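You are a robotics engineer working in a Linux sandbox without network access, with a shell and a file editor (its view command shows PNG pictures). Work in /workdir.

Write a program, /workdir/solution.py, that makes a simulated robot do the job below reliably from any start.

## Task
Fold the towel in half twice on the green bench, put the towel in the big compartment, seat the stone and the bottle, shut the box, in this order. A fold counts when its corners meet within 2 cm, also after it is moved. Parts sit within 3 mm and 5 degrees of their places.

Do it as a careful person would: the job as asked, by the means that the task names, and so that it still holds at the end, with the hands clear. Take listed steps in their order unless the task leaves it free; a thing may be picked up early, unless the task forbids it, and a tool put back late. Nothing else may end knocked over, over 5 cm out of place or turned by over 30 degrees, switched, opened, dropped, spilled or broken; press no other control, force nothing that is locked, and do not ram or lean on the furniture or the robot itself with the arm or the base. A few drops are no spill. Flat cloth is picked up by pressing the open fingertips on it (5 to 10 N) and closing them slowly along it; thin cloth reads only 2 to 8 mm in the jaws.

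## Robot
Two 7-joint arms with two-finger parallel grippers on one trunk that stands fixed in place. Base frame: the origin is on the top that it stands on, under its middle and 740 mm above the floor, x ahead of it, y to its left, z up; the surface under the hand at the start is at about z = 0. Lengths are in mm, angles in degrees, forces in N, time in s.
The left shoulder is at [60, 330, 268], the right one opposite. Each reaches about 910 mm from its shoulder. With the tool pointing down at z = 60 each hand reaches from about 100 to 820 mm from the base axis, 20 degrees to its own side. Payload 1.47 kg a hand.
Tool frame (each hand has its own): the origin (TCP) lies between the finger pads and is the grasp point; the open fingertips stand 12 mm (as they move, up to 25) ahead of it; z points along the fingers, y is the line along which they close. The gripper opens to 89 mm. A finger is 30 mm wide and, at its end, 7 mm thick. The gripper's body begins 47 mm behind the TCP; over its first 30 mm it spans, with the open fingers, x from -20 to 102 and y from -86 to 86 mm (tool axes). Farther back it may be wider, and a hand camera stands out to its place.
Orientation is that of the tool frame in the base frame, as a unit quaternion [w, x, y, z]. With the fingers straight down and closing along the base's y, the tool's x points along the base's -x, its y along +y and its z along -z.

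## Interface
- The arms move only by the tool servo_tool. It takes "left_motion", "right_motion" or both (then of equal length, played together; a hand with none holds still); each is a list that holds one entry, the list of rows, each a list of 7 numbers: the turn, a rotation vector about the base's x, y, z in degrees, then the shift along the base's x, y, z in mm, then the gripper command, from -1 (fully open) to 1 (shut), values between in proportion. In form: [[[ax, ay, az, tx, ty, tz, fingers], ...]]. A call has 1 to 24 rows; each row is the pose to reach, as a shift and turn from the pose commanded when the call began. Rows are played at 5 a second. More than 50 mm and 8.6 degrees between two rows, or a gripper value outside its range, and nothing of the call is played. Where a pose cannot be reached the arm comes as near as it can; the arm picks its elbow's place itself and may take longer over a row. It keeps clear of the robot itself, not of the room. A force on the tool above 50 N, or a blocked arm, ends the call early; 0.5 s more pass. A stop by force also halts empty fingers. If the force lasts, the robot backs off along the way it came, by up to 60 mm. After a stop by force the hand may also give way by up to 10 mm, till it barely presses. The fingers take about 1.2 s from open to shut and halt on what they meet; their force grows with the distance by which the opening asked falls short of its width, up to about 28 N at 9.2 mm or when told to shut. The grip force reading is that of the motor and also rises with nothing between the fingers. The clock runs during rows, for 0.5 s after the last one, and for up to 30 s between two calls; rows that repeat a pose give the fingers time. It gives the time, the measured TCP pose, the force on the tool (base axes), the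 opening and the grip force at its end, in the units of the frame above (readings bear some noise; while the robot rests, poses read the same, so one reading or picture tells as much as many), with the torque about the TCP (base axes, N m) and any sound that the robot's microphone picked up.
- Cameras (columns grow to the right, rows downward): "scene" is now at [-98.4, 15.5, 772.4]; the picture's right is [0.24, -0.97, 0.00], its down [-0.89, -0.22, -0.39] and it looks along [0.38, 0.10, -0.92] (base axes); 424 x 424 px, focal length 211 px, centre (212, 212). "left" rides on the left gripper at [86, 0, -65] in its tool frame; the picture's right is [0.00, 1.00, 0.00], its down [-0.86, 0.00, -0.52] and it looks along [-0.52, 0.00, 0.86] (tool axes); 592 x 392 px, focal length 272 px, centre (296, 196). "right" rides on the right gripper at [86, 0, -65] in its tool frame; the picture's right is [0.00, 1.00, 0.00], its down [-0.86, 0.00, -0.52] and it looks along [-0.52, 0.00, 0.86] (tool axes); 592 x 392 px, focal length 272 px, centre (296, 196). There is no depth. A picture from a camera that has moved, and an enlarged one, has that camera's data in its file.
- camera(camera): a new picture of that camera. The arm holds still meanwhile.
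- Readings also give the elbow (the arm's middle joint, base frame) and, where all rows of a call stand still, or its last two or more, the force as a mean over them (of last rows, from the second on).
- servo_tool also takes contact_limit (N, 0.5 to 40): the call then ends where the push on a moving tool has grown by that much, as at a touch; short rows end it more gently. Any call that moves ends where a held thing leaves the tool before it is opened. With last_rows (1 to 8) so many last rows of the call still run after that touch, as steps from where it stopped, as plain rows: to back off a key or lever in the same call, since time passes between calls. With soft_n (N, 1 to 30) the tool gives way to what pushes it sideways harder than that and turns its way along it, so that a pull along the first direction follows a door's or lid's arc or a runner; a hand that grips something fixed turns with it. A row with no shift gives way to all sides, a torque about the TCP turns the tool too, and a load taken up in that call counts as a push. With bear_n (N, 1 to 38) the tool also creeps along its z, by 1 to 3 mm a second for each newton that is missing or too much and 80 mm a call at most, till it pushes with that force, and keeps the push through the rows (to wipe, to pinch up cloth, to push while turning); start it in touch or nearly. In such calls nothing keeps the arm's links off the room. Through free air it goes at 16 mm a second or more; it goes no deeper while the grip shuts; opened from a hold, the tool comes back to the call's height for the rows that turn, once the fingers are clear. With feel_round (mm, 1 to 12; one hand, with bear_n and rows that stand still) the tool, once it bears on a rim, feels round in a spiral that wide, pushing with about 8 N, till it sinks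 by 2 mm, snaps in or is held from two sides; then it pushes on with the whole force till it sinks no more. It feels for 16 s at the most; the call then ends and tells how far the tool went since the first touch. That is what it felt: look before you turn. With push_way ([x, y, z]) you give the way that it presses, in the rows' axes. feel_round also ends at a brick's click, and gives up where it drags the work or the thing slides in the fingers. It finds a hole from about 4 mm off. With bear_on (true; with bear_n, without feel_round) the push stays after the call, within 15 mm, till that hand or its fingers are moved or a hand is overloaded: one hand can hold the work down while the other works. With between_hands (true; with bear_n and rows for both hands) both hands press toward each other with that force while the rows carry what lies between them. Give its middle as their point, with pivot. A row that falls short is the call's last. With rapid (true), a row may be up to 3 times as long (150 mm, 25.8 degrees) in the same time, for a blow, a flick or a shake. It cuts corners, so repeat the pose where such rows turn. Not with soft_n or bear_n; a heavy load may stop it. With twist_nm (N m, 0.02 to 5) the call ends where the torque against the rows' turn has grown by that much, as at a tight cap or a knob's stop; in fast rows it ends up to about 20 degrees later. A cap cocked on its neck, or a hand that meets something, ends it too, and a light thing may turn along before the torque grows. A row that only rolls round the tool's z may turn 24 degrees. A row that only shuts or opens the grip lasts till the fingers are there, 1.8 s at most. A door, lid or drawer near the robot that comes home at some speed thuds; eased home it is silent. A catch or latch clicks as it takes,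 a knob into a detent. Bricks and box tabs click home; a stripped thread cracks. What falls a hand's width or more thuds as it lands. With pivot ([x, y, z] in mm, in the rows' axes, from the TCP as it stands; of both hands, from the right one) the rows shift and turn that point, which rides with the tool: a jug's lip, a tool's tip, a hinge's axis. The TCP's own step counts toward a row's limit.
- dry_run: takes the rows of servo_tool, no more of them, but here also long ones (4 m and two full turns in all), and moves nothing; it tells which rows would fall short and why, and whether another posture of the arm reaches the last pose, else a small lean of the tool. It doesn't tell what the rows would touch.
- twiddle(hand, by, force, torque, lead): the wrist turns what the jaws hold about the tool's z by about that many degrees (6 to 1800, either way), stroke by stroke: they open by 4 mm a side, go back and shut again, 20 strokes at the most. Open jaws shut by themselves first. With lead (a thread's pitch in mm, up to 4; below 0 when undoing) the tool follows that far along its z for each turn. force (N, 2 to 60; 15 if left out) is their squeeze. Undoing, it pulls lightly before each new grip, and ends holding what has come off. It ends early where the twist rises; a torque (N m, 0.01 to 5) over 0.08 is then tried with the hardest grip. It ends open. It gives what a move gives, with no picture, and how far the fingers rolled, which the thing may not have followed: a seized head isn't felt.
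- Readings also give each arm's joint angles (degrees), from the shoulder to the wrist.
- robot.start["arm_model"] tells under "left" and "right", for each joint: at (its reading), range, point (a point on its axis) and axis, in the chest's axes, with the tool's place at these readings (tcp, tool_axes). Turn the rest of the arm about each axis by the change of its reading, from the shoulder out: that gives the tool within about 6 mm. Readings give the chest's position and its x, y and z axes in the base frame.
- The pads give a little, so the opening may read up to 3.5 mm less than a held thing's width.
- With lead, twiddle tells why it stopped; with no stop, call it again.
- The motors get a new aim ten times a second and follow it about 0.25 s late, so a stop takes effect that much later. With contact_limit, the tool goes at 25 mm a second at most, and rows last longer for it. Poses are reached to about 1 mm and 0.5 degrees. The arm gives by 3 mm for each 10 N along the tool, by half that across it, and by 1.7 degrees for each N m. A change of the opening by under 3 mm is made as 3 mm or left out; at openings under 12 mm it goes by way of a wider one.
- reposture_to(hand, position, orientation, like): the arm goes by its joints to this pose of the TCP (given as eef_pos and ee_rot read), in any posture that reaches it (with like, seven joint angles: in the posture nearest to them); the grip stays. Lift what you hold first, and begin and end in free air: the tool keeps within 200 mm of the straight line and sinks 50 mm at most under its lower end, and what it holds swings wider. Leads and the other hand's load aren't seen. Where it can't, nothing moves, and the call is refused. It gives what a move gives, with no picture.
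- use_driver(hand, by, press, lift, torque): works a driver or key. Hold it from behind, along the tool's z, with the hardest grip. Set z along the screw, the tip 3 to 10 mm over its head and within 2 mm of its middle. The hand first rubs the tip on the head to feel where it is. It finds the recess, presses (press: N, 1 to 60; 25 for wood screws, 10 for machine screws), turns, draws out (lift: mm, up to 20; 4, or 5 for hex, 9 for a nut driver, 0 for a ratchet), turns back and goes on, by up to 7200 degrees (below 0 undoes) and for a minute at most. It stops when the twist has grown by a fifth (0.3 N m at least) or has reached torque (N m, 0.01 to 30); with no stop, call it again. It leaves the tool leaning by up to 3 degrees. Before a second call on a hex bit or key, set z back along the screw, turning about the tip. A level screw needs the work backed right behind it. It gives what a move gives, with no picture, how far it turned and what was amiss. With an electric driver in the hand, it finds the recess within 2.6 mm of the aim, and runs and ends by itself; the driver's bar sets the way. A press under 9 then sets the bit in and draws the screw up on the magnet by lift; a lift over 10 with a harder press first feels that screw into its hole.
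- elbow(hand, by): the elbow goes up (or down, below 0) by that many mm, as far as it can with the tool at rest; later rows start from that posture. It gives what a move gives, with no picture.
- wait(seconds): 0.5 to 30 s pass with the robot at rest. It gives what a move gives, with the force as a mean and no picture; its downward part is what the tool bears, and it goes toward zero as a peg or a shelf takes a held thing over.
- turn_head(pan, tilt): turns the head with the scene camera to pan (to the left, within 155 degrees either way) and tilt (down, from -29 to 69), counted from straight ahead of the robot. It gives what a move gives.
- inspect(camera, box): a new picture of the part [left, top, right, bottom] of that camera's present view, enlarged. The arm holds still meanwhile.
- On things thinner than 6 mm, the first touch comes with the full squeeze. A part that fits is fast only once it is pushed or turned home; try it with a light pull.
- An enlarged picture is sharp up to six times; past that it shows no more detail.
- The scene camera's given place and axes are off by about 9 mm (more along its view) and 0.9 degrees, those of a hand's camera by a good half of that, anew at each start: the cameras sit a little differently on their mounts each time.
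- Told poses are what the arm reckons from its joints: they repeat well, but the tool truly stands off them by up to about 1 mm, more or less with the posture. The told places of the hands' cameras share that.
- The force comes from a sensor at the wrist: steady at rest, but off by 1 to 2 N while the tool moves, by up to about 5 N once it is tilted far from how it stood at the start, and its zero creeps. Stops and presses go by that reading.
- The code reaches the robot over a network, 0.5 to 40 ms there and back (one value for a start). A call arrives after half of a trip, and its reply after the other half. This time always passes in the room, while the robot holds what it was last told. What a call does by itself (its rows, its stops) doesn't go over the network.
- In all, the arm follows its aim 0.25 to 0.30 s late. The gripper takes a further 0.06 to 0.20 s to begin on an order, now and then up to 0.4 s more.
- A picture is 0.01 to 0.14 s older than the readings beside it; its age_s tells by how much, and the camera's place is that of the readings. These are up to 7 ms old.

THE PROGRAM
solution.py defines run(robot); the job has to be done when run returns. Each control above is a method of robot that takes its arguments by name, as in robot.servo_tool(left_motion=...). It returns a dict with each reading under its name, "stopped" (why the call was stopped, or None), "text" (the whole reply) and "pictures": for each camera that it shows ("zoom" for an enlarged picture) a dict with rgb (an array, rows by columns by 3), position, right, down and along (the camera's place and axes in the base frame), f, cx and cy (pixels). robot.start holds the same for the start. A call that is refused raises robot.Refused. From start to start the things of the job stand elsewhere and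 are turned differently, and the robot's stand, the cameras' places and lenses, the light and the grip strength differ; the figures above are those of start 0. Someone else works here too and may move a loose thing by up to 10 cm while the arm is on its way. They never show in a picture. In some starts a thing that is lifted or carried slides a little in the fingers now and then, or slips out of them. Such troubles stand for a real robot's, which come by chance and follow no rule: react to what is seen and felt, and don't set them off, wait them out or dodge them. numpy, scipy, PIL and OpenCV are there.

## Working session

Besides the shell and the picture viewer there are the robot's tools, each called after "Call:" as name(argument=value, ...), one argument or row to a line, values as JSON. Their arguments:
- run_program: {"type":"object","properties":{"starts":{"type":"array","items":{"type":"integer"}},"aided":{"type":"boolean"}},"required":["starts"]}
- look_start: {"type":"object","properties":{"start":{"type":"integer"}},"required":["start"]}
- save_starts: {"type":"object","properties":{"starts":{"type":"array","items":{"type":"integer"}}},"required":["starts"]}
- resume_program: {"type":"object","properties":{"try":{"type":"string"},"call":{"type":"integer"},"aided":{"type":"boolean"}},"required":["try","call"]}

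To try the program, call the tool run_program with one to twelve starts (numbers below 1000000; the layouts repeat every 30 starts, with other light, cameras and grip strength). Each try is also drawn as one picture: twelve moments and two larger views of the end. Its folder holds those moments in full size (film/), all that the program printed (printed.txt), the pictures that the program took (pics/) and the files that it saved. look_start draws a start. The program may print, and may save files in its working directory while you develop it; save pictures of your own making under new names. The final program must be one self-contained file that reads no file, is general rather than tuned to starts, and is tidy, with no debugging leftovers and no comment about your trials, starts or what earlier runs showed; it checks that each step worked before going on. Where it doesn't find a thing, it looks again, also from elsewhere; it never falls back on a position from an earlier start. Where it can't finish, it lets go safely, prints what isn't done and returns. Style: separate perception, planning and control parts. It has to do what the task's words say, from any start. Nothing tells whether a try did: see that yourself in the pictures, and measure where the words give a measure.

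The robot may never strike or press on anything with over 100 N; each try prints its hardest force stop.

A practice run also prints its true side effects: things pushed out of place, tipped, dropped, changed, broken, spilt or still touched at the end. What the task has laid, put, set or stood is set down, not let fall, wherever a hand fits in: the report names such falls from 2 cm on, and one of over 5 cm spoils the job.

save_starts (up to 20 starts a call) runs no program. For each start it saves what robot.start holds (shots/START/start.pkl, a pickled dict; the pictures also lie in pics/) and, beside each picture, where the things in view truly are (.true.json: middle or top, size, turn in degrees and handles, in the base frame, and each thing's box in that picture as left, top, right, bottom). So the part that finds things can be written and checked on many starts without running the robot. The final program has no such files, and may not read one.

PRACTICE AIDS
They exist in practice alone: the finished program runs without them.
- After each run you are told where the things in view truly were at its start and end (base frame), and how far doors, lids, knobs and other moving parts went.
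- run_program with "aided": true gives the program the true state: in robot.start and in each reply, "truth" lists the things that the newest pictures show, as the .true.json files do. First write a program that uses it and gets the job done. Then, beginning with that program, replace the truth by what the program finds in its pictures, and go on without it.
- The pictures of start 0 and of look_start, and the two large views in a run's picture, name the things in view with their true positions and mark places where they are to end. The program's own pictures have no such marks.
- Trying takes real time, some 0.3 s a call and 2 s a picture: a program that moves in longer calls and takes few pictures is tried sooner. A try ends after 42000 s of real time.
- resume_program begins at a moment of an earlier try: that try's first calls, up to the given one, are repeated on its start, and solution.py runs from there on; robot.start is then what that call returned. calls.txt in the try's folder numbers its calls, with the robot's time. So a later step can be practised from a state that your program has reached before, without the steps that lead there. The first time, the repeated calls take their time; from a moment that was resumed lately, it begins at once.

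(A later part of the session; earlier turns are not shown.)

```bash
cd /workdir; cat src/f_route.py; sed -n 60,142p src/e_arm.py; ls runs/208_start229/s*.pkl runs/208_start221/s*.pkl runs/208_start216/s*.pkl | tr '\n' ' '; ls -d runs/*_start19 runs/*_start49 runs/*_start79 runs/*_start109 2>/dev/null | tr '\n' ' '
```

```text
@dataclass
class Room:
    """What the arms have to keep clear of: walls as (point, inward normal), named prisms, refused (hand, joints)."""
    bench: Rect
    walls: list
    prisms: dict
    refused: list = field(default_factory=list)

    def without(self, *names):
        return replace(self, prisms={name: prism for name, prism in self.prisms.items() if name not in names})

    def with_open_box(self):
        """The same room with the four walls of the box in place of its whole body."""
        if "box" not in self.prisms:
            return self
        box = self.prisms["box"]
        length, width = box.size
        sides = [((end * (length - BOX_WALL) / 2, 0), (BOX_WALL, width)) for end in (-1, 1)]
        sides += [((0, end * (width - BOX_WALL) / 2), (length, BOX_WALL)) for end in (-1, 1)]
        walls = {index: Rect(box.outward(middle), box.yaw, size, box.height) for index, (middle, size) in enumerate(sides)}
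        return replace(self, prisms={**self.without("box").prisms, **walls})

    def clearance(self, points):
        """How far points on the bench lie from its edge and from all that stands on it."""
        return reduce(np.minimum, (prism.distance(points) for prism in [*self.prisms.values(), *FEET]), -self.bench.distance(points))


def posture_gap(hand, joints, room, other_joints, opening=FULL_OPENING, load=None):
    """Least distance of a travelling arm from everything; `load` has points of a held thing, in tool axes."""
    tool = arm_chain(hand, joints)[2]
    prisms = [*room.prisms.values(), *FEET, disc((0, 0), 2000.0, HULLS["box"][:, 2].max())]
    gaps = [room_gap(hand, joints, room.walls), things_gap(tool, gripper_points(opening), prisms),
            arms_gap({hand: joints, other(hand): other_joints})]
    if load is not None:
        walls = [Rect(point - 500 * normal, heading(normal), (1000, 4000), 2000.0) for point, normal in room.walls]
        gaps.append(things_gap(tool, load, prisms + walls + [disc((-30, 0), 50, 500)]))
        points = tool.point[..., None, :] + load[::2] @ np.swapaxes(tool.axes, -1, -2)
        for arm, posture, last in ((hand, joints, 3), (other(hand), other_joints, 6)):
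            distances = norm(points[..., None, :] - arm_spheres(arm, posture)[..., None, SPHERE_JOINTS <= last, :])
            gaps.append((distances - SPHERE_RADII[SPHERE_JOINTS <= last]).min((-1, -2)))
    return np.min(gaps, axis=0)


def posture_margin(hand, joints, room, opening=FULL_OPENING):
    """How far a posture is from those that the robot cannot or will not take beside the resting other arm."""
    spheres = arm_spheres(hand, joints)[..., WRIST_SPHERES, :]
    margins = [3 * (joint_slack(joints) - 3), reach_slack(joints), room_gap(hand, joints, room.walls) - 13,
               things_gap(arm_chain(hand, joints)[2], gripper_points(opening), FEET[2:4]) - 21,
               arms_gap({hand: joints, other(hand): resting_posture(other(hand))}) - 32, 3 * (joints[..., 5] - 6)]
    for prism in [*room.prisms.values(), disc((0, 0), 2000.0)]:
        gaps = np.maximum(prism.distance(spheres), spheres[..., 2] - prism.height) - SPHERE_RADII[WRIST_SPHERES]
        margins.append(3 * gaps.min(-1))
    margins += [3 * (np.abs(joints - posture).max(-1) - 12) for arm, posture in room.refused if arm == hand]
    return np.nan_to_num(np.min(margins, axis=0), nan=-99.0)


def tucked_posture(hand, swing, radius, height, wrist):
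    point = at_height(SHOULDER[hand][:2] + radius * direction(swing), height)
    joints = upright_posture(hand, Pose(point, tool_axes(swing + 180)))
    joints[[0, 6]] = swing, wrist
    return joints


def leg_is_plain(hand, postures):
    """Whether the tool stays so near its straight line that the arm takes this leg as it is."""
    points = arm_chain(hand, postures)[2].point
    line = points[-1] - points[0]
    along = ((points - points[0]) @ line / max(line @ line, 1.0)).clip(0, 1)[:, None]
    sag = min(points[0, 2], points[-1, 2]) - points[:, 2].min()
    return norm(points - points[0] - along * line).max() < 160.0 and sag < 35.0


def find_route(hand, start, goal, gap_of, room):
    """Postures to pass on the way to `goal` so that `gap_of` stays wide, or None."""
    wanted = min(35.0, gap_of(start) - 3.0, gap_of(goal) - 3.0)
    routes = [[]]
    for parts in ([0.5], [0.0], [1.0], [0.0, 1.0], [0.25, 0.75], [0.0, 0.5, 1.0], [0.0, 0.33, 0.67, 1.0]):
        for radius, height in itertools.product((430, 340, 260, 210), (180, 300, 420)):
            between = [start + (goal - start) * part for part in parts]
            routes.append([tucked_posture(hand, joints[0] + joints[2], radius, height, joints[6]) for joints in between])
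    routes = [[start, *route, goal] for route in routes]
    best, best_gap = None, min(8.0, wanted)
    for route in sorted(routes, key=lambda route: (np.abs(np.diff(route, axis=0)).max(1) + 35).sum()):
        legs = [np.linspace(a, b, int(np.abs(b - a)[:6].max() / 3 + abs(b[6] - a[6]) / 12) + 3)
                for a, b in zip(route, route[1:])]
        gap = gap_of(np.concatenate(legs)).min()
        if gap > best_gap - 1e-6 and all(leg_is_plain(hand, leg) for leg in legs) and all(
                posture_margin(hand, posture, room) > 0 for posture in route[1:-1]):
            best, best_gap = route[1:], gap
            if gap >= wanted:
                break
    return best


def resting_posture(hand):
    side = 1 if hand == "left" else -1
    return tucked_posture(hand, side * 55.0, 320.0, 260.0, 0.0)
    upper, lower = norm(LINKS[2]), norm(LINKS[3])
    forearm = outward = unit(flange * [1, 1, 0])
    with np.errstate(invalid="ignore"):
        for last in [False] * 13 + [True]:
            offset = unit(forearm - ahead * (forearm * ahead).sum(-1, keepdims=True))
            wrist = flange - offset * np.where((offset * outward).sum(-1, keepdims=True) > -0.3, 76.0, -76.0)
            span = norm(wrist)
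            cosines = np.stack([(upper ** 2 + span ** 2 - lower ** 2) / (2 * upper * span),
                                (lower ** 2 + span ** 2 - upper ** 2) / (2 * lower * span)])
            bends = np.degrees(np.arccos(cosines if last else cosines.clip(-1, 1)))
            slope = np.degrees(np.arctan2(norm(wrist[..., :2]), wrist[..., 2]))
            swing, lift, reach = heading(wrist), slope - bends[0] - 10.16, slope + bends[1] + 12.75
            frame = turn(2, swing) @ turn(1, reach)
            forearm = frame[..., 2]
        rest = np.swapaxes(frame, -1, -2) @ (pose.axes * [-1, -1, 1])
        bent = np.sign((offset * (flange - wrist)).sum(-1, keepdims=True))
        joints = np.stack([swing, lift, 0 * swing, reach - lift, heading(bent * rest[..., 2]),
                           bent[..., 0] * np.degrees(np.arccos(rest[..., 2, 2].clip(-1, 1))),
                           heading(bent * rest[..., 2, :] * [-1, 1, 1])], -1)
        return np.where(norm(arm_chain(hand, joints)[2].point - point)[..., None] < 1.0, joints, np.nan)


def follow(hand, joints, poses):
    """The postures that the arm goes through along rows: it moves its joints as little as it can."""
    joints, postures = np.array(joints, float), []
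    for pose in poses:
        for _ in range(3):
            origins, frames, tool = arm_chain(hand, joints)
            axes = np.array([frames[index][:, 2 - index % 2] for index in range(7)])
            jacobian = np.vstack([np.cross(axes, tool.point - origins).T / 1000, axes.T])
            error = np.r_[(pose.point - tool.point) / 1000, np.radians(turn_vector(pose.axes @ tool.axes.T))]
            step = jacobian.T @ np.linalg.solve(jacobian @ jacobian.T + 1e-5 * np.eye(6), error)
            joints = joints + np.degrees(step.clip(-0.3, 0.3))
        reached = norm(arm_chain(hand, joints)[2].point - pose.point) < 3.0
        postures.append(joints if reached else joints * np.nan)
    return np.array(postures)


def joint_slack(joints):
    return np.nan_to_num(np.minimum(joints - JOINT_LOW, JOINT_HIGH - joints).min(-1), nan=-90.0)


def arms_gap(joints):
    left, right = (arm_spheres(hand, joints[hand]) for hand in HANDS)
    squares = (left ** 2).sum(-1)[..., None] + (right ** 2).sum(-1)[..., None, :] - 2 * left @ np.swapaxes(right, -1, -2)
    gaps = np.sqrt(np.abs(squares)) - (SPHERE_RADII[:, None] + SPHERE_RADII)
    return np.nan_to_num(gaps.min((-1, -2)), nan=-99.0)


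def room_gap(hand, joints, walls):
    """Least distance of the arm from the walls (point, inward normal) and from the robot's fixed parts."""
    spheres = arm_spheres(hand, joints)
    gaps = [((spheres[..., :2] - point) @ normal - SPHERE_RADII).min(-1) for point, normal in walls]
    for foot, head, radius in POSTS:
        rod = np.subtract(head, foot)
        own = norm(np.subtract(head, SHOULDER[hand])) < 1
        chosen = SPHERE_JOINTS >= 5 if own else SPHERE_JOINTS >= 0
        offsets = spheres[..., chosen, :] - foot
        along = (offsets @ rod / (rod @ rod)).clip(0, 1)[..., None]
        gaps.append((norm(offsets - along * rod) - radius - SPHERE_RADII[chosen]).min(-1))
    return np.nan_to_num(np.min(gaps, axis=0), nan=-99.0)


def reach_slack(joints):
    """How much farther the arm could stretch."""
    return np.nan_to_num(649.0 * (1 - np.cos(np.radians(joints[..., 3] - 22.9) / 2)) - 3.0, nan=-99.0)


def things_gap(pose, local_points, prisms):
    """Least distance from the prisms of points that ride with the tool."""
    points = pose.point[..., None, :] + local_points @ np.swapaxes(pose.axes, -1, -2)
    gap = np.full(points.shape[:-2], 999.0)
    for prism in prisms:
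        gap = np.minimum(gap, np.maximum(prism.distance(points), points[..., 2] - prism.height).min(-1))
    return np.nan_to_num(gap, nan=-99.0)


def straight(start, goal, step=45.0, count=None):
    """Poses on the straight way from `start` (left out) to `goal`."""
    shift, twist = goal.point - start.point, turn_vector(goal.axes @ start.axes.T)
    count = count or int(max(1, np.ceil(norm(shift) / step), np.ceil(norm(twist) / 8.0)))
    return [Pose(start.point + shift * part, turn_matrix(twist * part) @ start.axes)
            for part in np.arange(1, count + 1) / count]
runs/208_start216/s053.pkl runs/208_start216/s158.pkl runs/208_start216/s204.pkl runs/208_start216/s228.pkl runs/208_start216/s288.pkl runs/208_start216/s314.pkl runs/208_start221/s053.pkl runs/208_start221/s145.pkl runs/208_start221/s188.pkl runs/208_start221/s214.pkl runs/208_start221/s308.pkl runs/208_start221/s342.pkl runs/208_start221/s394.pkl runs/208_start221/s438.pkl runs/208_start221/s503.pkl runs/208_start221/s527.pkl runs/208_start229/s053.pkl runs/208_start229/s143.pkl runs/208_start229/s187.pkl runs/208_start229/s248.pkl runs/208_start229/s275.pkl runs/208_start229/s298.pkl runs/011_start19 runs/012_start19 runs/013_start19 runs/014_start19 runs/015_start19 runs/016_start19 runs/017_start19 runs/018_start19 runs/019_start19 runs/020_start19 runs/021_start19 runs/022_start19 runs/023_start19 runs/024_start19 runs/025_start19 runs/026_start19 runs/027_start19 runs/028_start19 runs/029_start19 runs/030_start19 runs/031_start19 runs/032_start19 runs/035_start19 runs/036_start19 runs/037_start19 runs/039_start19 runs/040_start19 runs/041_start19 runs/042_start19 runs/043_start19 runs/044_start19 runs/045_start19 runs/046_start19 runs/047_start19 runs/048_start19 runs/049_start19 runs/050_start19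 runs/051_start19 runs/052_start19 runs/053_start19 runs/054_start19 runs/055_start19 runs/056_start19 runs/057_start19 runs/058_start19 runs/059_start19 runs/060_start19 runs/061_start19 runs/062_start19 runs/063_start19 runs/064_start19 runs/065_start19 runs/066_start19 runs/067_start19 runs/068_start19 runs/069_start19 runs/070_start19 runs/071_start19 runs/072_start19 runs/073_start19 runs/074_start19 runs/075_start19 runs/076_start19 runs/077_start19 runs/078_start19 runs/079_start19 runs/081_start19 runs/082_start19 runs/083_start19 runs/084_start19 runs/085_start19 runs/086_start19 runs/087_start19 runs/088_start19 runs/089_start19 runs/090_start19 runs/096_start19 runs/110_start19 runs/111_start19 runs/112_start19 runs/114_start19 runs/115_start19 runs/190_start19 
```

```bash
cd /workdir; python3 dev/build.py; grep -n "FEET\b.*=\|POSTS =\|def gripper_points" -A3 src/a_head.py src/e_arm.py | cut -c1-220 | head -40; cat > dev/t33.py <<'E'
from off import *
import time
for path in ('208_start229/s298.pkl','208_start221/s527.pkl','208_start216/s314.pkl'):
    room,things=room_of(path); print(path, {n:(t.centre.round().tolist(), round(t.yaw)) for n,t in things.items()}, room.walls)
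    for name in ('stone','bottle','lid'):
        th=things[name]; g,w,c=grips_of(th,False)
        print(name, [ (h, round(access(h, th.pose.then(g), room.without(name).with_open_box(), w+FINGER_ROOM, HOVER[name]).max(),1)) for h in HANDS], end=' seat:')
        g,w,c=grips_of(th,True)
        print([(h, round(max(access(h, seat_poses(name,things['box']).then(g[i]), room.without(name).with_open_box(), w[i]+8, HOVER[name]).max() for i in range(min(len(w),10))),1)) for h in HANDS], end=' ')
        t=time.time(); r=plan_relay(th, things['box'], room); print('direct', bool(plan_seating(th, things['box'], room)), 'relay', r and (r.hand, r.goal.point.round(), bool(plan_seating(Thing(name,r.goal), things['box'], room))), round(time.time()-t,1))
E
cd dev; python3 t33.py
```

```text
src/a_head.py:213:FEET = [disc((x, side * 330), radius, height) for x, radius, height in ((60, 63, 14), (60, 50, 268), (-15, 25, 60))
src/a_head.py-214-        for side in (1, -1)] + [disc((0, 0), 46, 100)]
src/a_head.py-215-
src/a_head.py-216-
--
src/e_arm.py:23:POSTS = [((60, 330, 0), (60, 330, 268), 50), ((60, -330, 0), (60, -330, 268), 50),
src/e_arm.py-24-         ((0, 0, 0), (0, 0, 30), 46), ((0, 0, 60), (-162, 0, 730), 24)]
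src/e_arm.py-25-
src/e_arm.py-26-
src/e_arm.py:27:def gripper_points(opening):
src/e_arm.py-28-    """Points on the skin of the fingers, their linkage, the gripper's body and its camera, in tool axes."""
src/e_arm.py-29-    tip, half = tip_length(opening), opening / 2
src/e_arm.py-30-    side = [(14, half + 6, tip), (15, half + 12.5, tip - 10), (15, half + 12.5, tip - 28), (15, half + 15, tip - 45),
208_start229/s298.pkl {'lid': ([539.0, -557.0], -169), 'box': ([254.0, -574.0], -88), 'stone': ([36.0, 217.0], 171), 'bottle': ([65.0, -714.0], 27)} [(array([ 652.22, -145.12]), array([-1.  , -0.06]))]
stone [('left', np.float64(-1.0)), ('right', np.float64(-21.5))] seat:[('left', np.float64(-99.0)), ('right', np.float64(16.2))] direct False relay None 0.2
bottle [('left', np.float64(-99.0)), ('right', np.float64(40.0))] seat:Traceback (most recent call last):
  File "/workdir/dev/t33.py", line 9, in <module>
    print([(h, round(max(access(h, seat_poses(name,things['box']).then(g[i]), room.without(name).with_open_box(), w[i]+8, HOVER[name]).max() for i in range(min(len(w),10))),1)) for h in HANDS], end=' ')
                     ~~~^^^^^^^^^^^^^^^^^^^^^^^^^^^^^^^^^^^^^^^^^^^^^^^^^^^^^^^^^^^^^^^^^^^^^^^^^^^^^^^^^^^^^^^^^^^^^^^^^^^^^^^^^^^^^^^^^^^^^^^^^^^^^^^^^^^^^^^^^^^^^^^^^^^^
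ValueError: max() iterable argument is empty
```

```bash
cd /workdir; cat > dev/t34.py <<'E'
from off import *
room,things=room_of('208_start229/s298.pkl'); room=room.without('stone','bottle','lid')
ys=range(100,561,20)
for name,yaws in (('stone',(0,45,90,135)),('bottle',(0,))):
    print(name,'   ',' '.join(f'{y:3d}' for y in ys))
    for x in range(-20,261,20):
        row=[]
        for y in ys:
            v=[]
            for yaw in yaws:
                th=Thing(name,standing((x,y),yaw)); g,w,c=grips_of(th,False)
                v.append(max(access(h, th.pose.then(g), room, w+FINGER_ROOM, HOVER[name]).max() for h in HANDS))
            row.append('  #' if min(f.distance(np.array([x,y])) for f in FEET)<20 else f'{max(min(v),-99):3.0f}' if name=='bottle' else f'{sum(a>0 for a in v):3d}')
        print(f'{x:9d}',' '.join(row))
E
cd dev; python3 t34.py; cd ..; python3 - <<'E'
import json,glob
for s in range(20):
    T={}
    for f in glob.glob(f'shots/{s}/pics/*.true.json'):
        d=json.load(open(f)); d=d if isinstance(d,list) else d.get('things',d)
        for t in d: T[t['name']]=t
    print(s,[(n[:4],[round(v) for v in (T[n].get('centre') or T[n].get('middle'))[:2]]) for n in ('oilstone','dropper bottle','kit box lid','cleaning kit box') if n in T])
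E
```

```text
stone     100 120 140 160 180 200 220 240 260 280 300 320 340 360 380 400 420 440 460 480 500 520 540 560
      -20   2   4   4   4   4   4   4   3   3   1   #   #   #   #   1   3   4   4   4   4   4   4   4   4
        0   0   3   4   4   4   4   3   1   1   #   #   #   #   #   #   1   2   4   4   4   4   4   4   4
       20   2   3   4   4   4   2   3   2   #   #   #   #   #   #   #   #   2   2   4   4   4   4   4   4
       40   4   3   4   4   2   4   3   2   #   #   #   #   #   #   #   #   2   2   4   4   4   4   4   4
       60   4   4   4   4   4   4   3   1   #   #   #   #   #   #   #   #   1   3   4   4   4   4   4   4
       80   4   4   4   4   4   4   3   2   #   #   #   #   #   #   #   #   2   2   4   4   4   4   4   4
      100   4   4   4   4   4   4   3   2   #   #   #   #   #   #   #   #   2   2   4   4   4   4   4   4
      120   4   4   4   4   4   4   4   2   1   #   #   #   #   #   #   1   2   4   4   4   4   4   4   4
      140   4   4   4   4   4   4   4   4   3   2   1   #   #   1   2   3   4   4   4   4   4   4   4   4
      160   4   4   4   4   4   4   4   4   4   2   2   2   2   2   2   4   4   4   4   4   4   4   4   4
      180   4   4   4   4   4   4   4   4   4   4   4   4   4   4   4   4   4   4   4   4   4   4   4   4
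      200   4   4   4   4   4   4   4   4   4   4   4   4   4   4   4   4   4   4   4   4   4   4   4   4
      220   4   4   4   4   4   4   4   4   4   4   4   4   4   4   4   4   4   4   4   4   4   4   4   4
      240   4   4   4   4   4   4   4   4   4   4   4   4   4   4   4   4   4   4   4   4   4   4   4   4
      260   4   4   4   4   4   4   4   4   4   4   4   4   4   4   4   4   4   4   4   4   4   4   4   4
bottle     100 120 140 160 180 200 220 240 260 280 300 320 340 360 380 400 420 440 460 480 500 520 540 560
      -20  31  27  33  35  35  18  18  18  15   7   #   #   #   #   7  15  18  18  18  18  25  35  40  40
        0  27  38  40  40  33  20  18  15   6   #   #   #   #   #   #   6  16  18  18  18  20  32  40  40
       20  31  40  40  40  30  18  17   8   #   #   #   #   #   #   #   #  10  18  18  18  18  29  40  40
       40  39  40  40  40  34  18  15   6   #   #   #   #   #   #   #   #   6  18  18  18  18  27  38  40
       60  40  40  40  40  32  18  18   5   #   #   #   #   #   #   #   #   5  17  18  18  18  26  38  40
       80  40  40  40  40  29  18  18   6   #   #   #   #   #   #   #   #   6  18  18  18  18  27  38  40
      100  40  40  40  40  31  18  18  10   #   #   #   #   #   #   #   #  10  18  18  18  18  29  40  40
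      120  40  40  40  40  34  18  18  16   6   #   #   #   #   #   #   6  16  18  18  18  20  32  40  40
      140  40  40  40  40  39  21  18  18  15   8   2   #   #   2   8  15  18  18  18  18  25  35  40  40
      160  40  40  40  40  40  29  18  18  18  18  14  11  11  14  18  18  18  18  18  20  30  40  40  40
      180  40  40  40  40  40  40  25  18  18  18  18  18  18  18  18  19  18  18  18  27  37  40  40  40
      200  40  40  40  40  40  40  39  28  19  18  18  18  18  18  22  27  24  19  27  35  40  40  40  40
      220  40  40  40  40  40  40  40  40  37  33  31  32  32  29  36  40  26  28  35  40  40  40  40  40
      240  40  40  40  40  40  40  40  40  40  40  40  40  40  40  40  35  33  39  40  40  40  40  40  40
      260  40  40  40  40  40  40  40  40  40  40  40  40  40  40  40  40  40  40  40  40  40  40  40  40
0 [('oils', [38, 120]), ('drop', [71, 542]), ('kit ', [284, 424]), ('clea', [273, -138])]
1 [('oils', [55, -127]), ('kit ', [391, 21]), ('clea', [173, -586])]
2 [('oils', [425, -170]), ('drop', [346, -352]), ('kit ', [41, -532]), ('clea', [320, 162])]
3 [('oils', [355, -324]), ('drop', [453, -502]), ('kit ', [170, -620]), ('clea', [260, 81])]
4 [('oils', [435, -209]), ('drop', [230, -328]), ('kit ', [255, -597]), ('clea', [297, 156])]
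5 [('oils', [411, -6]), ('drop', [412, -352]), ('kit ', [335, -181]), ('clea', [296, 386])]
6 [('oils', [477, -340]), ('drop', [473, -469]), ('kit ', [307, -517]), ('clea', [203, 95])]
7 [('oils', [70, 151]), ('kit ', [407, 464]), ('clea', [303, -247])]
8 [('oils', [387, -29]), ('drop', [503, -595]), ('kit ', [301, -436]), ('clea', [184, 120])]
9 [('oils', [426, -408]), ('drop', [289, -273]), ('kit ', [243, -575]), ('clea', [263, 93])]
10 [('oils', [295, -299]), ('drop', [298, -406]), ('kit ', [95, -567]), ('clea', [250, 142])]
11 [('oils', [17, -143]), ('drop', [27, 167]), ('kit ', [225, 62]), ('clea', [259, -557])]
12 [('oils', [182, -347]), ('drop', [434, -297]), ('kit ', [151, -562]), ('clea', [322, 188])]
13 [('oils', [319, 101]), ('drop', [62, 117]), ('kit ', [274, 273]), ('clea', [282, -375])]
14 [('oils', [75, -78]), ('drop', [310, 62]), ('kit ', [362, 231]), ('clea', [326, -407])]
15 [('oils', [446, -339]), ('drop', [192, -363]), ('kit ', [327, -545]), ('clea', [220, 124])]
16 [('oils', [459, -191]), ('drop', [413, -310]), ('kit ', [342, -531]), ('clea', [233, 52])]
17 [('oils', [175, 242]), ('drop', [52, 232]), ('kit ', [367, 524]), ('clea', [260, -143])]
18 [('oils', [432, -174]), ('drop', [425, -412]), ('kit ', [289, -551]), ('clea', [217, 109])]
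19 [('oils', [37, 219]), ('drop', [377, -21]), ('kit ', [258, 199]), ('clea', [255, -574])]
```

```bash
cd /workdir; cat > dev/t35.py <<'E'
from off import *
room,things=room_of('208_start229/s298.pkl'); room=room.without('stone','bottle','lid')
def terms(hand,joints,opening):
    spheres = arm_spheres(hand, joints)[..., WRIST_SPHERES, :]
    return np.array([3 * (joint_slack(joints) - 3), reach_slack(joints), room_gap(hand, joints, room.walls) - 13,
               things_gap(arm_chain(hand, joints)[2], gripper_points(opening), FEET[2:4]) - 21,
               arms_gap({hand: joints, other(hand): resting_posture(other(hand))}) - 32, 3 * (joints[..., 5] - 6)]).round()
for x,y,yaw in ((36,217,171),(40,180,0),(40,180,135),(20,200,0),(0,100,0),(20,120,0),(60,240,0),(160,320,90)):
    th=Thing('stone',standing((x,y),yaw)); g,w,c=grips_of(th,False)
    for h in HANDS:
        a=access(h, th.pose.then(g), room, w+FINGER_ROOM, 90.); i=a.argmax(); t=th.pose.then(g)[i]; o=min(w[i]+26,89)
        print((x,y,yaw),h,round(a[i]),w[i],round(c[i]),round(float(3*things_gap(t,gripper_points(o),FEET))),[terms(h,upright_posture(h,t.shifted(l*UP)),o).tolist() for l in (0,90)], upright_posture(h,t).round().tolist())
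E
cd dev; python3 t35.py | sed 's/\.0//g'; grep -n "JOINT_LOW" -A1 ../src/e_arm.py | head -5; grep -n "def tool_axes" -A6 ../src/*.py
```

```text
(36, 217, 171) left -1 75 55 158 [[-1, 448, 6, 45, 223, 150], [11, 426, 20, 45, 204, 222]] [-100, -8, -0, 167, -1, 56, -1]
(36, 217, 171) right -21 75 34 148 [[39, 236, 10, 35, 7, 30], [28, 231, 17, 35, -21, 68]] [93, 26, 0, 124, -10, 16, -159]
(40, 180, 0) left -3 75 48 53 [[1, 444, -3, 72, 207, 135], [15, 420, 27, 72, 190, 206]] [-95, -10, -0, 167, -3, 51, -2]
(40, 180, 0) right -5 25 42 92 [[102, 173, 41, 10, 23, 164], [125, 173, 41, 10, -5, 186]] [75, 34, 0, 109, 48, 61, -138]
(40, 180, 135) left 21 25 42 155 [[21, 408, 59, 50, 229, 165], [29, 394, 78, 50, 215, 225]] [-71, -0, -0, 160, -20, 61, -10]
(40, 180, 135) right 40 25 35 163 [[106, 268, 45, 49, 70, 59], [96, 284, 70, 49, 45, 70]] [87, 20, 0, 132, 83, 26, 56]
(20, 200, 0) left -2 75 55 98 [[9, 430, -2, 51, 205, 151], [20, 410, 15, 51, 184, 218]] [-99, -5, -0, 164, -6, 56, -4]
(20, 200, 0) right -10 75 34 117 [[1, 253, -10, 47, 22, 23], [-4, 248, 2, 47, -5, 64]] [94, 24, 0, 128, -4, 14, -172]
(0, 100, 0) left -5 25 42 -5 [[32, 371, 25, 114, 260, 158], [47, 364, 17, 114, 245, 205]] [-133, 5, -0, 153, 35, 59, -161]
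(0, 100, 0) right -5 25 42 -5 [[84, 255, 25, 89, 82, 144], [113, 257, 47, 89, 66, 169]] [79, 22, 0, 129, 54, 54, -144]
(20, 120, 0) left 16 25 42 16 [[26, 400, 33, 87, 271, 154], [31, 392, 31, 87, 258, 206]] [-132, 1, -0, 158, 36, 57, 18]
(20, 120, 0) right 40 25 28 51 [[116, 253, 47, 69, 55, 113], [119, 249, 64, 69, 43, 145]] [84, 20, 0, 128, 42, 44, -131]
(60, 240, 0) left -16 75 55 98 [[-16, 474, 15, 25, 243, 151], [-2, 449, 15, 25, 225, 230]] [-90, -13, -0, 172, 0, 56, 0]
(60, 240, 0) right -24 75 41 92 [[-24, 242, 7, 18, 21, -2], [-24, 240, 7, 18, -21, 37]] [90, 28, 0, 126, 0, 5, 180]
(160, 320, 90) left -10 75 55 111 [[-10, 464, 26, 29, 364, 150], [3, 440, 26, 29, 377, 226]] [-3, -11, -0, 170, -2, 56, -1]
(160, 320, 90) right -9 75 55 111 [[152, 21, 26, 29, 20, 215], [156, 18, 26, 29, -9, 238]] [70, 64, 0, 54, 33, 78, 58]
8:JOINT_LOW = np.array([-175, -116, -175, -3, -175, -95, -175])
9-JOINT_HIGH = np.array([175, 118, 175, 170, 175, 178, 175])
--
99:    return np.nan_to_num(np.minimum(joints - JOINT_LOW, JOINT_HIGH - joints).min(-1), nan=-90.0)
100-
../src/a_head.py:106:def tool_axes(yaw, pitch=0.0, roll=0.0):
../src/a_head.py-107-    """Fingers down with the camera on the side opposite to `yaw`; a positive pitch leans the wrist that way too."""
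../src/a_head.py-108-    return turn(2, yaw) @ turn(0, roll) @ turn(1, pitch) @ FINGERS_DOWN
../src/a_head.py-109-
../src/a_head.py-110-
../src/a_head.py-111-def tip_length(opening):
../src/a_head.py-112-    """How far the fingertips stand ahead of the tool's origin; the fingers swing on links of 55 mm."""
```

```bash
cd /workdir; cat > dev/t34.py <<'E'
from off import *
room,things=room_of('208_start229/s298.pkl'); room=room.without('stone','bottle','lid')
def G(pm,skews):
    ways=[(yaw+s, pitch, 75 if yaw % 180 else 25) for yaw in range(0, 360, 90) for pitch in range(-pm, pm+1, 7) for s in (skews if yaw%180==0 else (0,))]
    yaws, pitches, widths = np.array(list(ways), float).reshape(-1, 3).T
    tips = (6 + 14.0 * np.abs(np.sin(np.radians(pitches))))[:, None] * UP
    axes = tool_axes(yaws, pitches)
    return Pose(tips - axes[..., 2] * tip_length(widths)[:, None], axes), widths
ys=range(60,341,20); V=[(63,(0,)),(63,(0,22,-22))]
print('   ',*[' '.join(f'{y:3d}' for y in ys)+' |']*len(V))
for x in range(-20,181,20):
    row=[]
    for v in V:
        g,w=G(*v)
        for y in ys:
            a=[max(access(h, standing((x,y),yaw).then(g), room, w+FINGER_ROOM, 90.).max() for h in HANDS) for yaw in range(0,180,20)]
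            row.append('  #' if min(f.distance(np.array([x,y])) for f in FEET)<25 else f'{sum(b>0 for b in a):3d}')
        row.append('|')
    print(f'{x:3d}',' '.join(row))
E
cd dev; python3 t34.py
```

```text
     60  80 100 120 140 160 180 200 220 240 260 280 300 320 340 |  60  80 100 120 140 160 180 200 220 240 260 280 300 320 340 |
-20   #   4   6   7   9   9   9   9   9   6   5   2   #   #   # |   #   6   8   9   9   9   9   9   9   9   7   4   #   #   # |
  0   #   3   7   7   9   9   9   9   8   5   4   #   #   #   # |   #   7   9   8   9   9   9   9   9   9   6   #   #   #   # |
 20   #   5   6   7   9   9   9   8   6   3   #   #   #   #   # |   #   8   8   8   9   9   9   9   9   6   #   #   #   #   # |
 40   6   8   9   7   9   9   9   8   4   2   #   #   #   #   # |   9   9   9   8   9   9   9   9   8   5   #   #   #   #   # |
 60   9   9   9   9   9   9   9   9   5   2   #   #   #   #   # |   9   9   9   9   9   9   9   9   8   6   #   #   #   #   # |
 80   9   9   9   9   9   9   9   9   5   3   #   #   #   #   # |   9   9   9   9   9   9   9   9   7   5   #   #   #   #   # |
100   9   9   9   9   9   9   9   9   6   4   #   #   #   #   # |   9   9   9   9   9   9   9   9   9   6   #   #   #   #   # |
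120   9   9   9   9   9   9   9   9   9   5   4   #   #   #   # |   9   9   9   9   9   9   9   9   9   7   6   #   #   #   # |
140   9   9   9   9   9   9   9   9   9   9   5   4   #   #   # |   9   9   9   9   9   9   9   9   9   9   7   6   #   #   # |
160   9   9   9   9   9   9   9   9   9   9   9   6   5   4   4 |   9   9   9   9   9   9   9   9   9   9   9   8   7   7   7 |
180   9   9   9   9   9   9   9   9   9   9   9   9   9   9   9 |   9   9   9   9   9   9   9   9   9   9   9   9   9   9   9 |
```

```bash
cd /workdir; cat > dev/t36.py <<'E'
import sys,glob,pickle,numpy as np
# moves of the rigid things, by the truth in the pictures
last={}
for f in sorted(glob.glob(f'/workdir/runs/{sys.argv[1]}/v*.pkl'),key=lambda f:int(f.split('/v')[-1][:-4])):
    n=int(f.split('/v')[-1][:-4])
    if not int(sys.argv[2])<=n<=int(sys.argv[3]): continue
    d=pickle.load(open(f,'rb'))
    for t in d['truth'] or []:
        k={'cleaning kit box':'box','kit box lid':'lid','oilstone':'stone','dropper bottle':'bottle'}.get(t['name'])
        if k:
            v=np.r_[t['centre'],t['yaw'],t['tilt']]
            if k not in last or np.abs(v-last[k])[[0,1,2,4]].max()>4: print(n,k,*v.round().astype(int),*[f'{h[0]}{w:.0f}' for h,(p,a,w) in d['tool'].items() if np.linalg.norm(p-v[:3])<60],end='; '); last[k]=v
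print()
E
python3 dev/t36.py 208_start221 0 1000; python3 dev/t36.py 208_start216 0 1500; python3 dev/t36.py 208_start214 400 900; sed -n '/INSIDE/,$p' runs/208_start214/log.txt | cut -c1-110 | head -24
```

```text
2 box 259 -557 31 26 0; 2 stone 17 -143 13 -98 0; 2 bottle 27 167 23 43 0; 2 lid 225 62 20 89 0; 74 lid 306 156 20 88 0; 87 lid 422 258 129 -92 0 r30; 99 lid 422 259 20 -92 0; 171 box 242 -563 31 32 0; 232 lid 443 -413 129 29 0 r30; 240 lid 443 -414 20 28 0; 544 stone 39 -680 100 -143 0 r25; 553 stone 39 -680 13 -142 0; 626 stone 396 34 99 128 0 r25; 636 stone 396 34 13 128 0; 653 stone 346 -23 13 56 0; 666 stone 259 -66 100 -34 0 l25; 674 stone 259 -66 13 -34 0; 699 stone 462 -3 102 -166 0 l25; 708 stone 463 -3 13 -166 0; 720 stone 360 -34 103 149 0 l25; 729 stone 361 -35 13 148 0; 742 stone 463 -3 103 13 0 l25; 750 stone 463 -3 13 13 0; 792 stone 494 -74 103 115 0 l25; 801 stone 493 -74 13 116 0; 819 stone 455 -71 13 76 0; 837 stone 397 -64 13 34 0; 850 stone 428 -1 102 124 0 l25; 859 stone 428 -2 13 124 0; 872 stone 259 -65 103 168 0 l25; 880 stone 259 -66 13 169 0; 894 stone 248 -102 13 -179 90; 905 stone 260 -32 102 90 90 l25; 913 stone 260 -31 13 90 90; 924 stone 229 40 102 -90 90 l25; 933 stone 229 39 13 -90 90; 944 stone 294 -33 103 0 90 r25; 953 stone 293 -32 13 0 90; 964 stone 293 -32 102 -89 90 l25; 974 stone 294 -33 13 -90 90; 989 stone 326 -34 103 45 90 l25; 998 stone 327 -34 13 45 90; 
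2 box 203 95 31 -162 0; 2 stone 477 -340 13 -31 0; 2 bottle 473 -469 23 -20 0; 2 lid 307 -517 20 172 0; 68 stone 61 -647 101 59 0 r25; 76 stone 62 -647 13 59 0; 87 bottle 137 -707 105 160 1 r27; 95 bottle 138 -707 23 161 0; 103 lid 346 -630 130 -84 0 r30; 114 lid 346 -630 20 -84 0; 391 stone 356 -597 24 -20 90; 404 stone 339 -115 131 -6 86 r30; 404 lid 338 -150 130 -69 4 r30; 413 stone 340 -115 24 -5 90; 413 lid 339 -150 20 -68 0; 464 stone 381 -254 131 -20 86 l30; 464 lid 371 -288 129 -83 4 l30; 474 stone 382 -254 24 -20 90; 474 lid 372 -287 20 -83 0; 487 stone 386 -417 133 -35 90 r30; 487 lid 368 -447 129 -98 0 r30; 496 stone 385 -417 24 -34 90; 496 lid 368 -447 20 -97 0; 548 stone 337 -186 128 173 79 r30; 548 lid 339 -151 130 110 11 r30; 556 stone 338 -186 24 175 90; 556 lid 339 -152 20 112 0; 609 stone 370 -400 133 160 90 r30; 609 lid 380 -367 129 97 0 r30; 617 stone 369 -400 24 159 90; 617 lid 379 -367 20 96 0; 645 stone 340 -117 121 -2 76 r30; 645 lid 339 -150 125 -65 14 r30; 653 stone 341 -115 24 -3 90; 653 lid 339 -149 20 -67 0; 728 stone 361 -319 134 161 90 l30; 728 lid 372 -287 130 96 0 l30; 738 stone 361 -319 24 161 90; 738 lid 372 -287 20 97 0; 755 stone 338 -97 134 -2 89 l30; 755 lid 337 -131 130 -67 1 l30; 764 stone 338 -97 24 -2 90; 764 lid 337 -130 20 -67 0; 815 stone 379 -235 127 -17 83 l30; 815 lid 369 -268 127 -81 7 l30; 825 stone 380 -235 24 -16 90; 825 lid 370 -268 20 -81 0; 837 stone 348 -456 130 148 89 r30; 837 lid 366 -428 127 83 1 r30; 846 stone 347 -457 24 147 90; 846 lid 365 -429 20 83 0; 866 stone 351 -450 24 154 90; 881 stone 331 -196 128 169 88 l29; 881 lid 341 -169 125 98 2 l29; 890 stone 331 -194 24 168 90; 890 lid 341 -168 20 97 0; 940 stone 372 -410 129 168 90 l30; 940 lid 382 -384 125 97 0 l30; 950 stone 373 -411 24 169 90; 950 lid 383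 -384 20 98 0; 962 stone 330 -176 120 -176 89 r30; 962 lid 338 -148 116 113 1 r30; 970 stone 330 -179 24 -177 90; 970 lid 339 -151 20 112 0; 990 stone 316 -182 24 -172 90 r30; 993 stone 408 -322 132 -6 89 r30; 993 lid 378 -346 129 -82 1 r30; 1002 stone 409 -322 24 -7 90; 1002 lid 379 -346 20 -83 0; 1048 box 210 155 31 159 0; 1186 stone 417 -324 24 -8 90 r29; 1189 stone 348 -120 120 8 82 r29; 1189 lid 317 -152 123 -67 9 r29; 1198 stone 349 -121 24 7 90; 1198 lid 318 -153 20 -68 0; 1214 stone 335 -308 118 172 81 l29; 1214 lid 373 -286 122 97 11 l29; 1224 stone 333 -310 24 173 90; 1224 lid 371 -288 20 97 0; 1239 stone 285 -164 129 -173 87 l29; 1239 lid 316 -133 127 112 4 l29; 1248 stone 285 -165 24 -173 90; 1248 lid 316 -134 20 112 0; 1303 stone 405 -274 131 8 89 l29; 1303 lid 374 -306 129 -68 2 l29; 1313 stone 405 -275 24 7 90; 1313 lid 374 -306 20 -68 0; 1361 stone 303 -143 128 -173 85 l29; 1361 lid 334 -112 128 112 5 l29; 1370 stone 303 -143 24 -173 90; 1370 lid 335 -113 20 112 0; 1416 stone 333 -330 131 172 88 r30; 1416 lid 373 -308 129 97 2 r30; 1424 stone 333 -329 24 172 90; 1424 lid 374 -308 20 97 0; 1440 stone 378 -111 127 -10 82 l30; 1440 lid 336 -131 128 -85 8 l30; 1449 stone 377 -109 24 -8 90; 1449 lid 336 -131 20 -83 0; 
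400 box 297 156 31 -132 0; 400 stone 336 71 110 -132 0 l25; 400 bottle 422 405 23 -116 0; 400 lid 157 -622 20 95 0; 403 stone 338 69 57 -132 0 l25; 414 stone 338 69 21 -133 0; 432 bottle 396 132 120 -84 0 l27; 435 bottle 398 132 66 -84 0 l27; 444 bottle 398 132 31 -84 0; 464 lid 293 154 174 -131 6 r30; 467 lid 294 157 112 -132 1 r30; 477 lid 295 160 76 -132 0; 495 lid 325 -150 130 88 0 r30; 503 lid 325 -151 20 93 0; 517 lid 294 162 186 -137 1 l30; 520 lid 293 160 112 -133 0 l30; 530 lid 293 160 76 -132 0; 549 box 292 160 31 -132 0; 549 stone 333 73 21 -133 0; 549 bottle 393 136 31 -84 0; 549 lid 326 -154 132 -88 1 r30; 557 lid 326 -153 20 -88 0; 572 lid 291 162 185 -133 0 l30; 575 lid 291 161 112 -133 0 l30; 584 lid 292 161 76 -132 0; 603 lid 326 -153 129 -73 1 r30; 611 lid 327 -153 20 -72 0; 626 lid 290 163 180 -132 0 l29; 629 lid 290 162 111 -132 0 l29; 638 lid 290 162 76 -132 0; 657 lid 326 -153 129 -72 0 r30; 665 lid 327 -152 20 -72 0; 679 lid 288 163 180 -132 0 l29; 682 lid 288 162 111 -131 0 l29; 692 lid 289 162 76 -132 0; 711 lid 325 -153 123 -103 0 r30; 719 lid 326 -152 20 -101 0; 734 lid 286 162 185 -132 0 l30; 737 lid 287 162 111 -132 0 l30; 746 lid 288 162 76 -132 0; 765 box 287 162 31 -132 0; 765 bottle 388 139 31 -83 0; 765 lid 325 -131 126 93 1 r30; 773 lid 325 -131 20 93 0; 788 lid 285 163 180 -132 0 r30; 791 lid 284 162 112 -131 0 r30; 800 box 292 161 31 -132 0; 800 bottle 393 138 31 -83 0; 800 lid 293 161 76 -132 0; 818 lid 324 -131 130 93 0 r30; 826 lid 325 -131 20 93 0; 859 lid 291 163 185 -132 0 l30; 862 lid 291 162 111 -132 0 l30; 871 lid 290 161 76 -132 0; 
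[385 599s] INSIDE 0.56 21507.81
[385 599s] TOWEL inside top 42 [[266,89,15],[265,84,7],[267,84,8],[268,86,10]] 3 9
[400 618s] box again [ 2. -1.] -0.34
[403 621s] box again [-0.   0.6] -0.24
[406 624s] high 10.8 [ 0.  -0.4  0.5] [ 0.3 -0.4 10.8]
[407 624s] STOP servo_tool stopped in row 8 (left hand): it sank and bears again, or is held from two sides [-
[407 627s] high -0.1 [0.  0.3 1.2] [ 0.5 -0.4 -0.1]
[432 668s] box again [1.9 0.3] 0.01
[435 670s] box again [0.  0.1] -0.32
[438 675s] high -0.1 [ 0.8 -0.1  1.6] [-0.2 -0.4 -0.1]
[464 720s] SLID [ 0.6  0.  11.5 -0.2 -5.1 -0.8]
[464 720s] box again [0. 0.] 0.0
[467 723s] box again [0. 0.] 0.0
[470 728s] high 3.37 [-1.  -0.2 -2.4] [-0.2  0.5  3.4]
[471 745s] high -3.66 [-5.3 -2.8  5. ] [ 0.7  3.1 -3.7]
[477 754s] TROUBLE the lid is not seen in its place
[495 786s] SLID [-0.6 -0.  -0.3  0.2  0.1  5. ]
[517 819s] SLID [ 1.   0.  -0.1 -0.2  0.2  4. ]
[517 819s] box again [0. 0.] 0.0
[520 822s] box again [0. 0.] 0.0
[523 826s] high 1.51 [ 1.6 -0.3 -3.3] [ 0.8 -0.1  1.5]
[524 829s] high -0.29 [ 2.1 -0.2  5.3] [ 0.9 -0.7 -0.3]
[530 839s] TROUBLE the lid is not seen in its place
[572 912s] box again [0. 0.] 0.0
```

```bash
cd /workdir; python3 - <<'E'
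import pickle,numpy as np,cv2
ims=[]
for r,n in (('208_start221',880),('208_start221',913),('208_start221',933),('208_start221',953),('208_start216',391),('208_start216',474)):
    d=pickle.load(open(f'runs/{r}/v{n}.pkl','rb')); t=[t for t in d['truth'] if t['name']=='oilstone'][0]
    if n in (880,913): print(t)
    b=np.array(t['box']); c=((b[:2]+b[2:])/2).astype(int); im=np.pad(d['pic']['rgb'],((60,60),(60,60),(0,0)))
    ims.append(cv2.resize(im[c[1]+5:c[1]+115,c[0]+5:c[0]+115],(220,220),interpolation=cv2.INTER_CUBIC))
cv2.imwrite('dev/m.png',np.hstack(ims)[...,::-1])
E
sed -n '/^def looks_right/,/^def fit_held/p' src/c_edges.py; grep -n "HULLS =" -B12 -A12 src/a_head.py | cut -c1-170
```

```text
{'name': 'oilstone', 'centre': [259.0, -66.0, 13.0], 'size': [75.0, 25.0, 25.0], 'yaw': 169.0, 'tilt': 0, 'foot_top_z': [0.0, 25.0]}
def looks_right(view, thing):
    """Whether the picture shows what belongs inside the thing's outline."""
    hull, pose = HULLS[thing.name], thing.pose
    edges = silhouette(view, pose, hull)[:, 0]
    middle = (hull.min(0) + hull.max(0)) / 2
    inside = pose.outward(np.concatenate([middle + part * (edges - middle) for part in (0.3, 0.6, 0.85)]))
    if share_of(view, "bench", inside) > 0.1 or share_of(view, MATERIALS[thing.name], inside) < 0.25:
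        return False
    if thing.name == "bottle":
        return share_of(view, "towel", pose.outward(drum(3, 42, 45))) > 0.4
    if thing.name == "stone":
        return share_of(view, "stone", inside) > 0.55 > 2 * share_of(view, "stone", pose.outward(middle + 1.4 * (edges - middle)))
    has_knob = share_of(view, "grey", pose.outward(drum(5, 36, 39))) > 0.6
    return has_knob == (thing.name == "lid")


def turn_insert_ahead(views, box):
    """The box, turned by half a turn if the reddish insert is at its other end."""
    strip = at_height(Rect(np.array([0.0, 92.0]), 0.0, (150, 40)).lattice(10), INSERT_TOP)
    hues = []
    for end in ([1, 1, 1], [1, -1, 1]):
        seen = np.concatenate([view.sample(view.colours, view.project(box.pose.outward(strip * end)), -9.0) for view in views])
        wood = seen[(seen[:, 0] > 0.38) & (seen[:, 0] < 0.7)]
        hues.append(np.median(wood[:, 0] - wood[:, 1]) if len(wood) else 0.44)
    return box if hues[0] > hues[1] else Thing("box", standing(box.pose.point, box.yaw + 180))


def find_thing(view, name, region, floor=0.0):
    """The best match of a thing within `region` and the share of its outline that is seen, or (None, 0)."""
    best, best_support = None, 0.0
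    for rest in (standing, lying) if name == "bottle" else (standing,):
        for place in rough_places(view, name, region, rest, floor):
            thing, support = fit_thing([view], name, place, rest, floor)
            if support > max(best_support, 0.45) and looks_right(view, thing):
                best, best_support = thing, support + 0.05 * (rest is standing)
    return best, best_support


def locate_roughly(views, name, near, yaw):
    """A thing that lies on or against another one, from where two views show its colour; None if they do not."""
    material, area, middle_height = {"stone": ("stone", 2200, 12.5), "bottle": ("pale", 900, 15.0), "lid": ("dark", 800, 25.0)}[name]
    matches = []
    for pair in itertools.product(*(blobs(ndimage.binary_opening(view.material(material)), 60)[:12] for view in views)):
        rays = [view.rays(pixels.mean(0)) for view, pixels in zip(views, pair)]
        depths = np.linalg.lstsq(np.stack([rays[0], -rays[1]], 1), views[1].pose.point - views[0].pose.point, rcond=None)[0]
        ends = np.array([view.pose.point + depth * ray for view, depth, ray in zip(views, depths, rays)])
        middle = ends.mean(0)
        sizes = [abs(np.log(len(pixels) * view.pixel_size(middle) ** 2 / area)) for view, pixels in zip(views, pair)]
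        if 5 < middle[2] < 115 and norm(middle[:2] - near) < 250 and max(sizes) < 1.1:
            matches.append((norm(ends[0] - ends[1]) + 5 * sum(sizes), middle, pair))
    misfit, middle, pair = min(matches, key=lambda match: match[0], default=(np.inf, None, None))
    if misfit > 16:
        return None
    floor = max(middle[2] - middle_height, 1.0)
    if name == "lid":
        return Thing(name, standing(middle, yaw, floor))
    poses = [(standing, turned) for turned in range(0, 180, 15 if name == "stone" else 180)]
    poses += [(lying, turned) for turned in range(0, 360, 20) if name == "bottle"]
    fits = [fit_thing(views, name, (*middle[:2], turned), rest, floor) for rest, turned in poses]
    return max(fits, key=lambda fit: fit[1] - norm(fit[0].centre - middle[:2]) / 60)[0]


def within_view(view, pose, edges, image):
    """Those of a body's pieces that fall on a part of `image` that is not blanked out."""
    values = view.sample(image, view.project(pose.outward(edges)), np.nan)
    return edges[np.isfinite(values.reshape(len(edges), -1)).all(1)]


def fit_pocket(view, box, held):
    """The box, moved so that its rim and the pockets lie where a view from just above shows them, or None."""
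    cover = np.zeros(view.greenness.shape, np.uint8)
    cv2.fillConvexPoly(cover, cv2.convexHull(view.project(held.pose.outward(HULLS[held.name])).round().astype(np.int32)), 1)
    hidden = ndimage.binary_dilation(cover | view.material("finger"), iterations=5)
    shading = 60 * np.log(view.rgb.mean(-1) + 4)
    outlines = []
    for hull, image in [(HULLS["box"], view.greenness)] + [(POCKETS[name], shading) for name in {held.name, "bottle"}]:
        image = np.where(hidden, np.nan, image)
        edges = within_view(view, box.pose, silhouette(view, box.pose, hull), image)
        if hull is not HULLS["box"]:
            over_rim = view.on_plane(view.project(box.pose.outward(edges[:, 0])), box.prism.height)
            edges = edges[box.prism.distance(over_rim) < -BOX_WALL - 3]
        if len(edges):
            outlines.append((view, image, lambda trial, edges=edges: view.project(standing(trial[:2], trial[2]).outward(edges))))
    place, support = fit_edges((*box.centre, box.yaw), np.array([1.0, 1.0, 0.05]), lambda _: outlines, (8, 4, 2))
    return Thing("box", standing(place[:2], place[2])) if support > 0.45 else None


def fit_held(view, tool, thing, earlier=None):
192-    return np.array(list(itertools.product((-length / 2, length / 2), (-width / 2, width / 2), (low, high))))
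193-
194-
195-def drum(radius, low, high):
196-    return np.concatenate([at_height(radius * direction(np.arange(0, 360, 15)), z) for z in (low, high)])
197-
198-
199-# ======================================================================================
200-# The things of the job and the fixed parts of the robot
201-# ======================================================================================
202-
203-BOTTLE_BODY, BOTTLE_CAP = drum(13.9, 0, 30.5), drum(6.9, 35, 44.3)
204:HULLS = {"box": cuboid(202, 264, 0, 62), "shut box": cuboid(202, 264, 0, 67), "lid": cuboid(202, 264, 6, 11),
205-         "stone": cuboid(75, 25, 0, 25), "bottle": np.r_[BOTTLE_BODY, BOTTLE_CAP]}
206-KNOB = drum(15, 11, 39)
207-BOX_WALL, BOX_FLOOR, INSERT_TOP = 7.0, 6.0, 20.0
208-COMPARTMENT = Rect(np.array([0.0, -31.0]), 0.0, (188.0, 188.0))
209-SEATS = {"stone": (37.6, 88.15, 8.0), "bottle": (-50.05, 89.9, 8.0), "lid": (0.0, 0.0, 56.0)}
210-POCKETS = {"stone": cuboid(76.6, 26.4, 12, 12) + SEATS["stone"], "bottle": drum(14.8, 12, 12) + SEATS["bottle"]}
211-TOWEL_SIDE = 300.0
212-SHOULDER = {"left": np.array([60.0, 330.0, 268.0]), "right": np.array([60.0, -330.0, 268.0])}
213-FEET = [disc((x, side * 330), radius, height) for x, radius, height in ((60, 63, 14), (60, 50, 268), (-15, 25, 60))
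214-        for side in (1, -1)] + [disc((0, 0), 46, 100)]
215-
216-Traceback (most recent call last):
  File "<stdin>", line 6, in <module>
KeyError: 'box'
```

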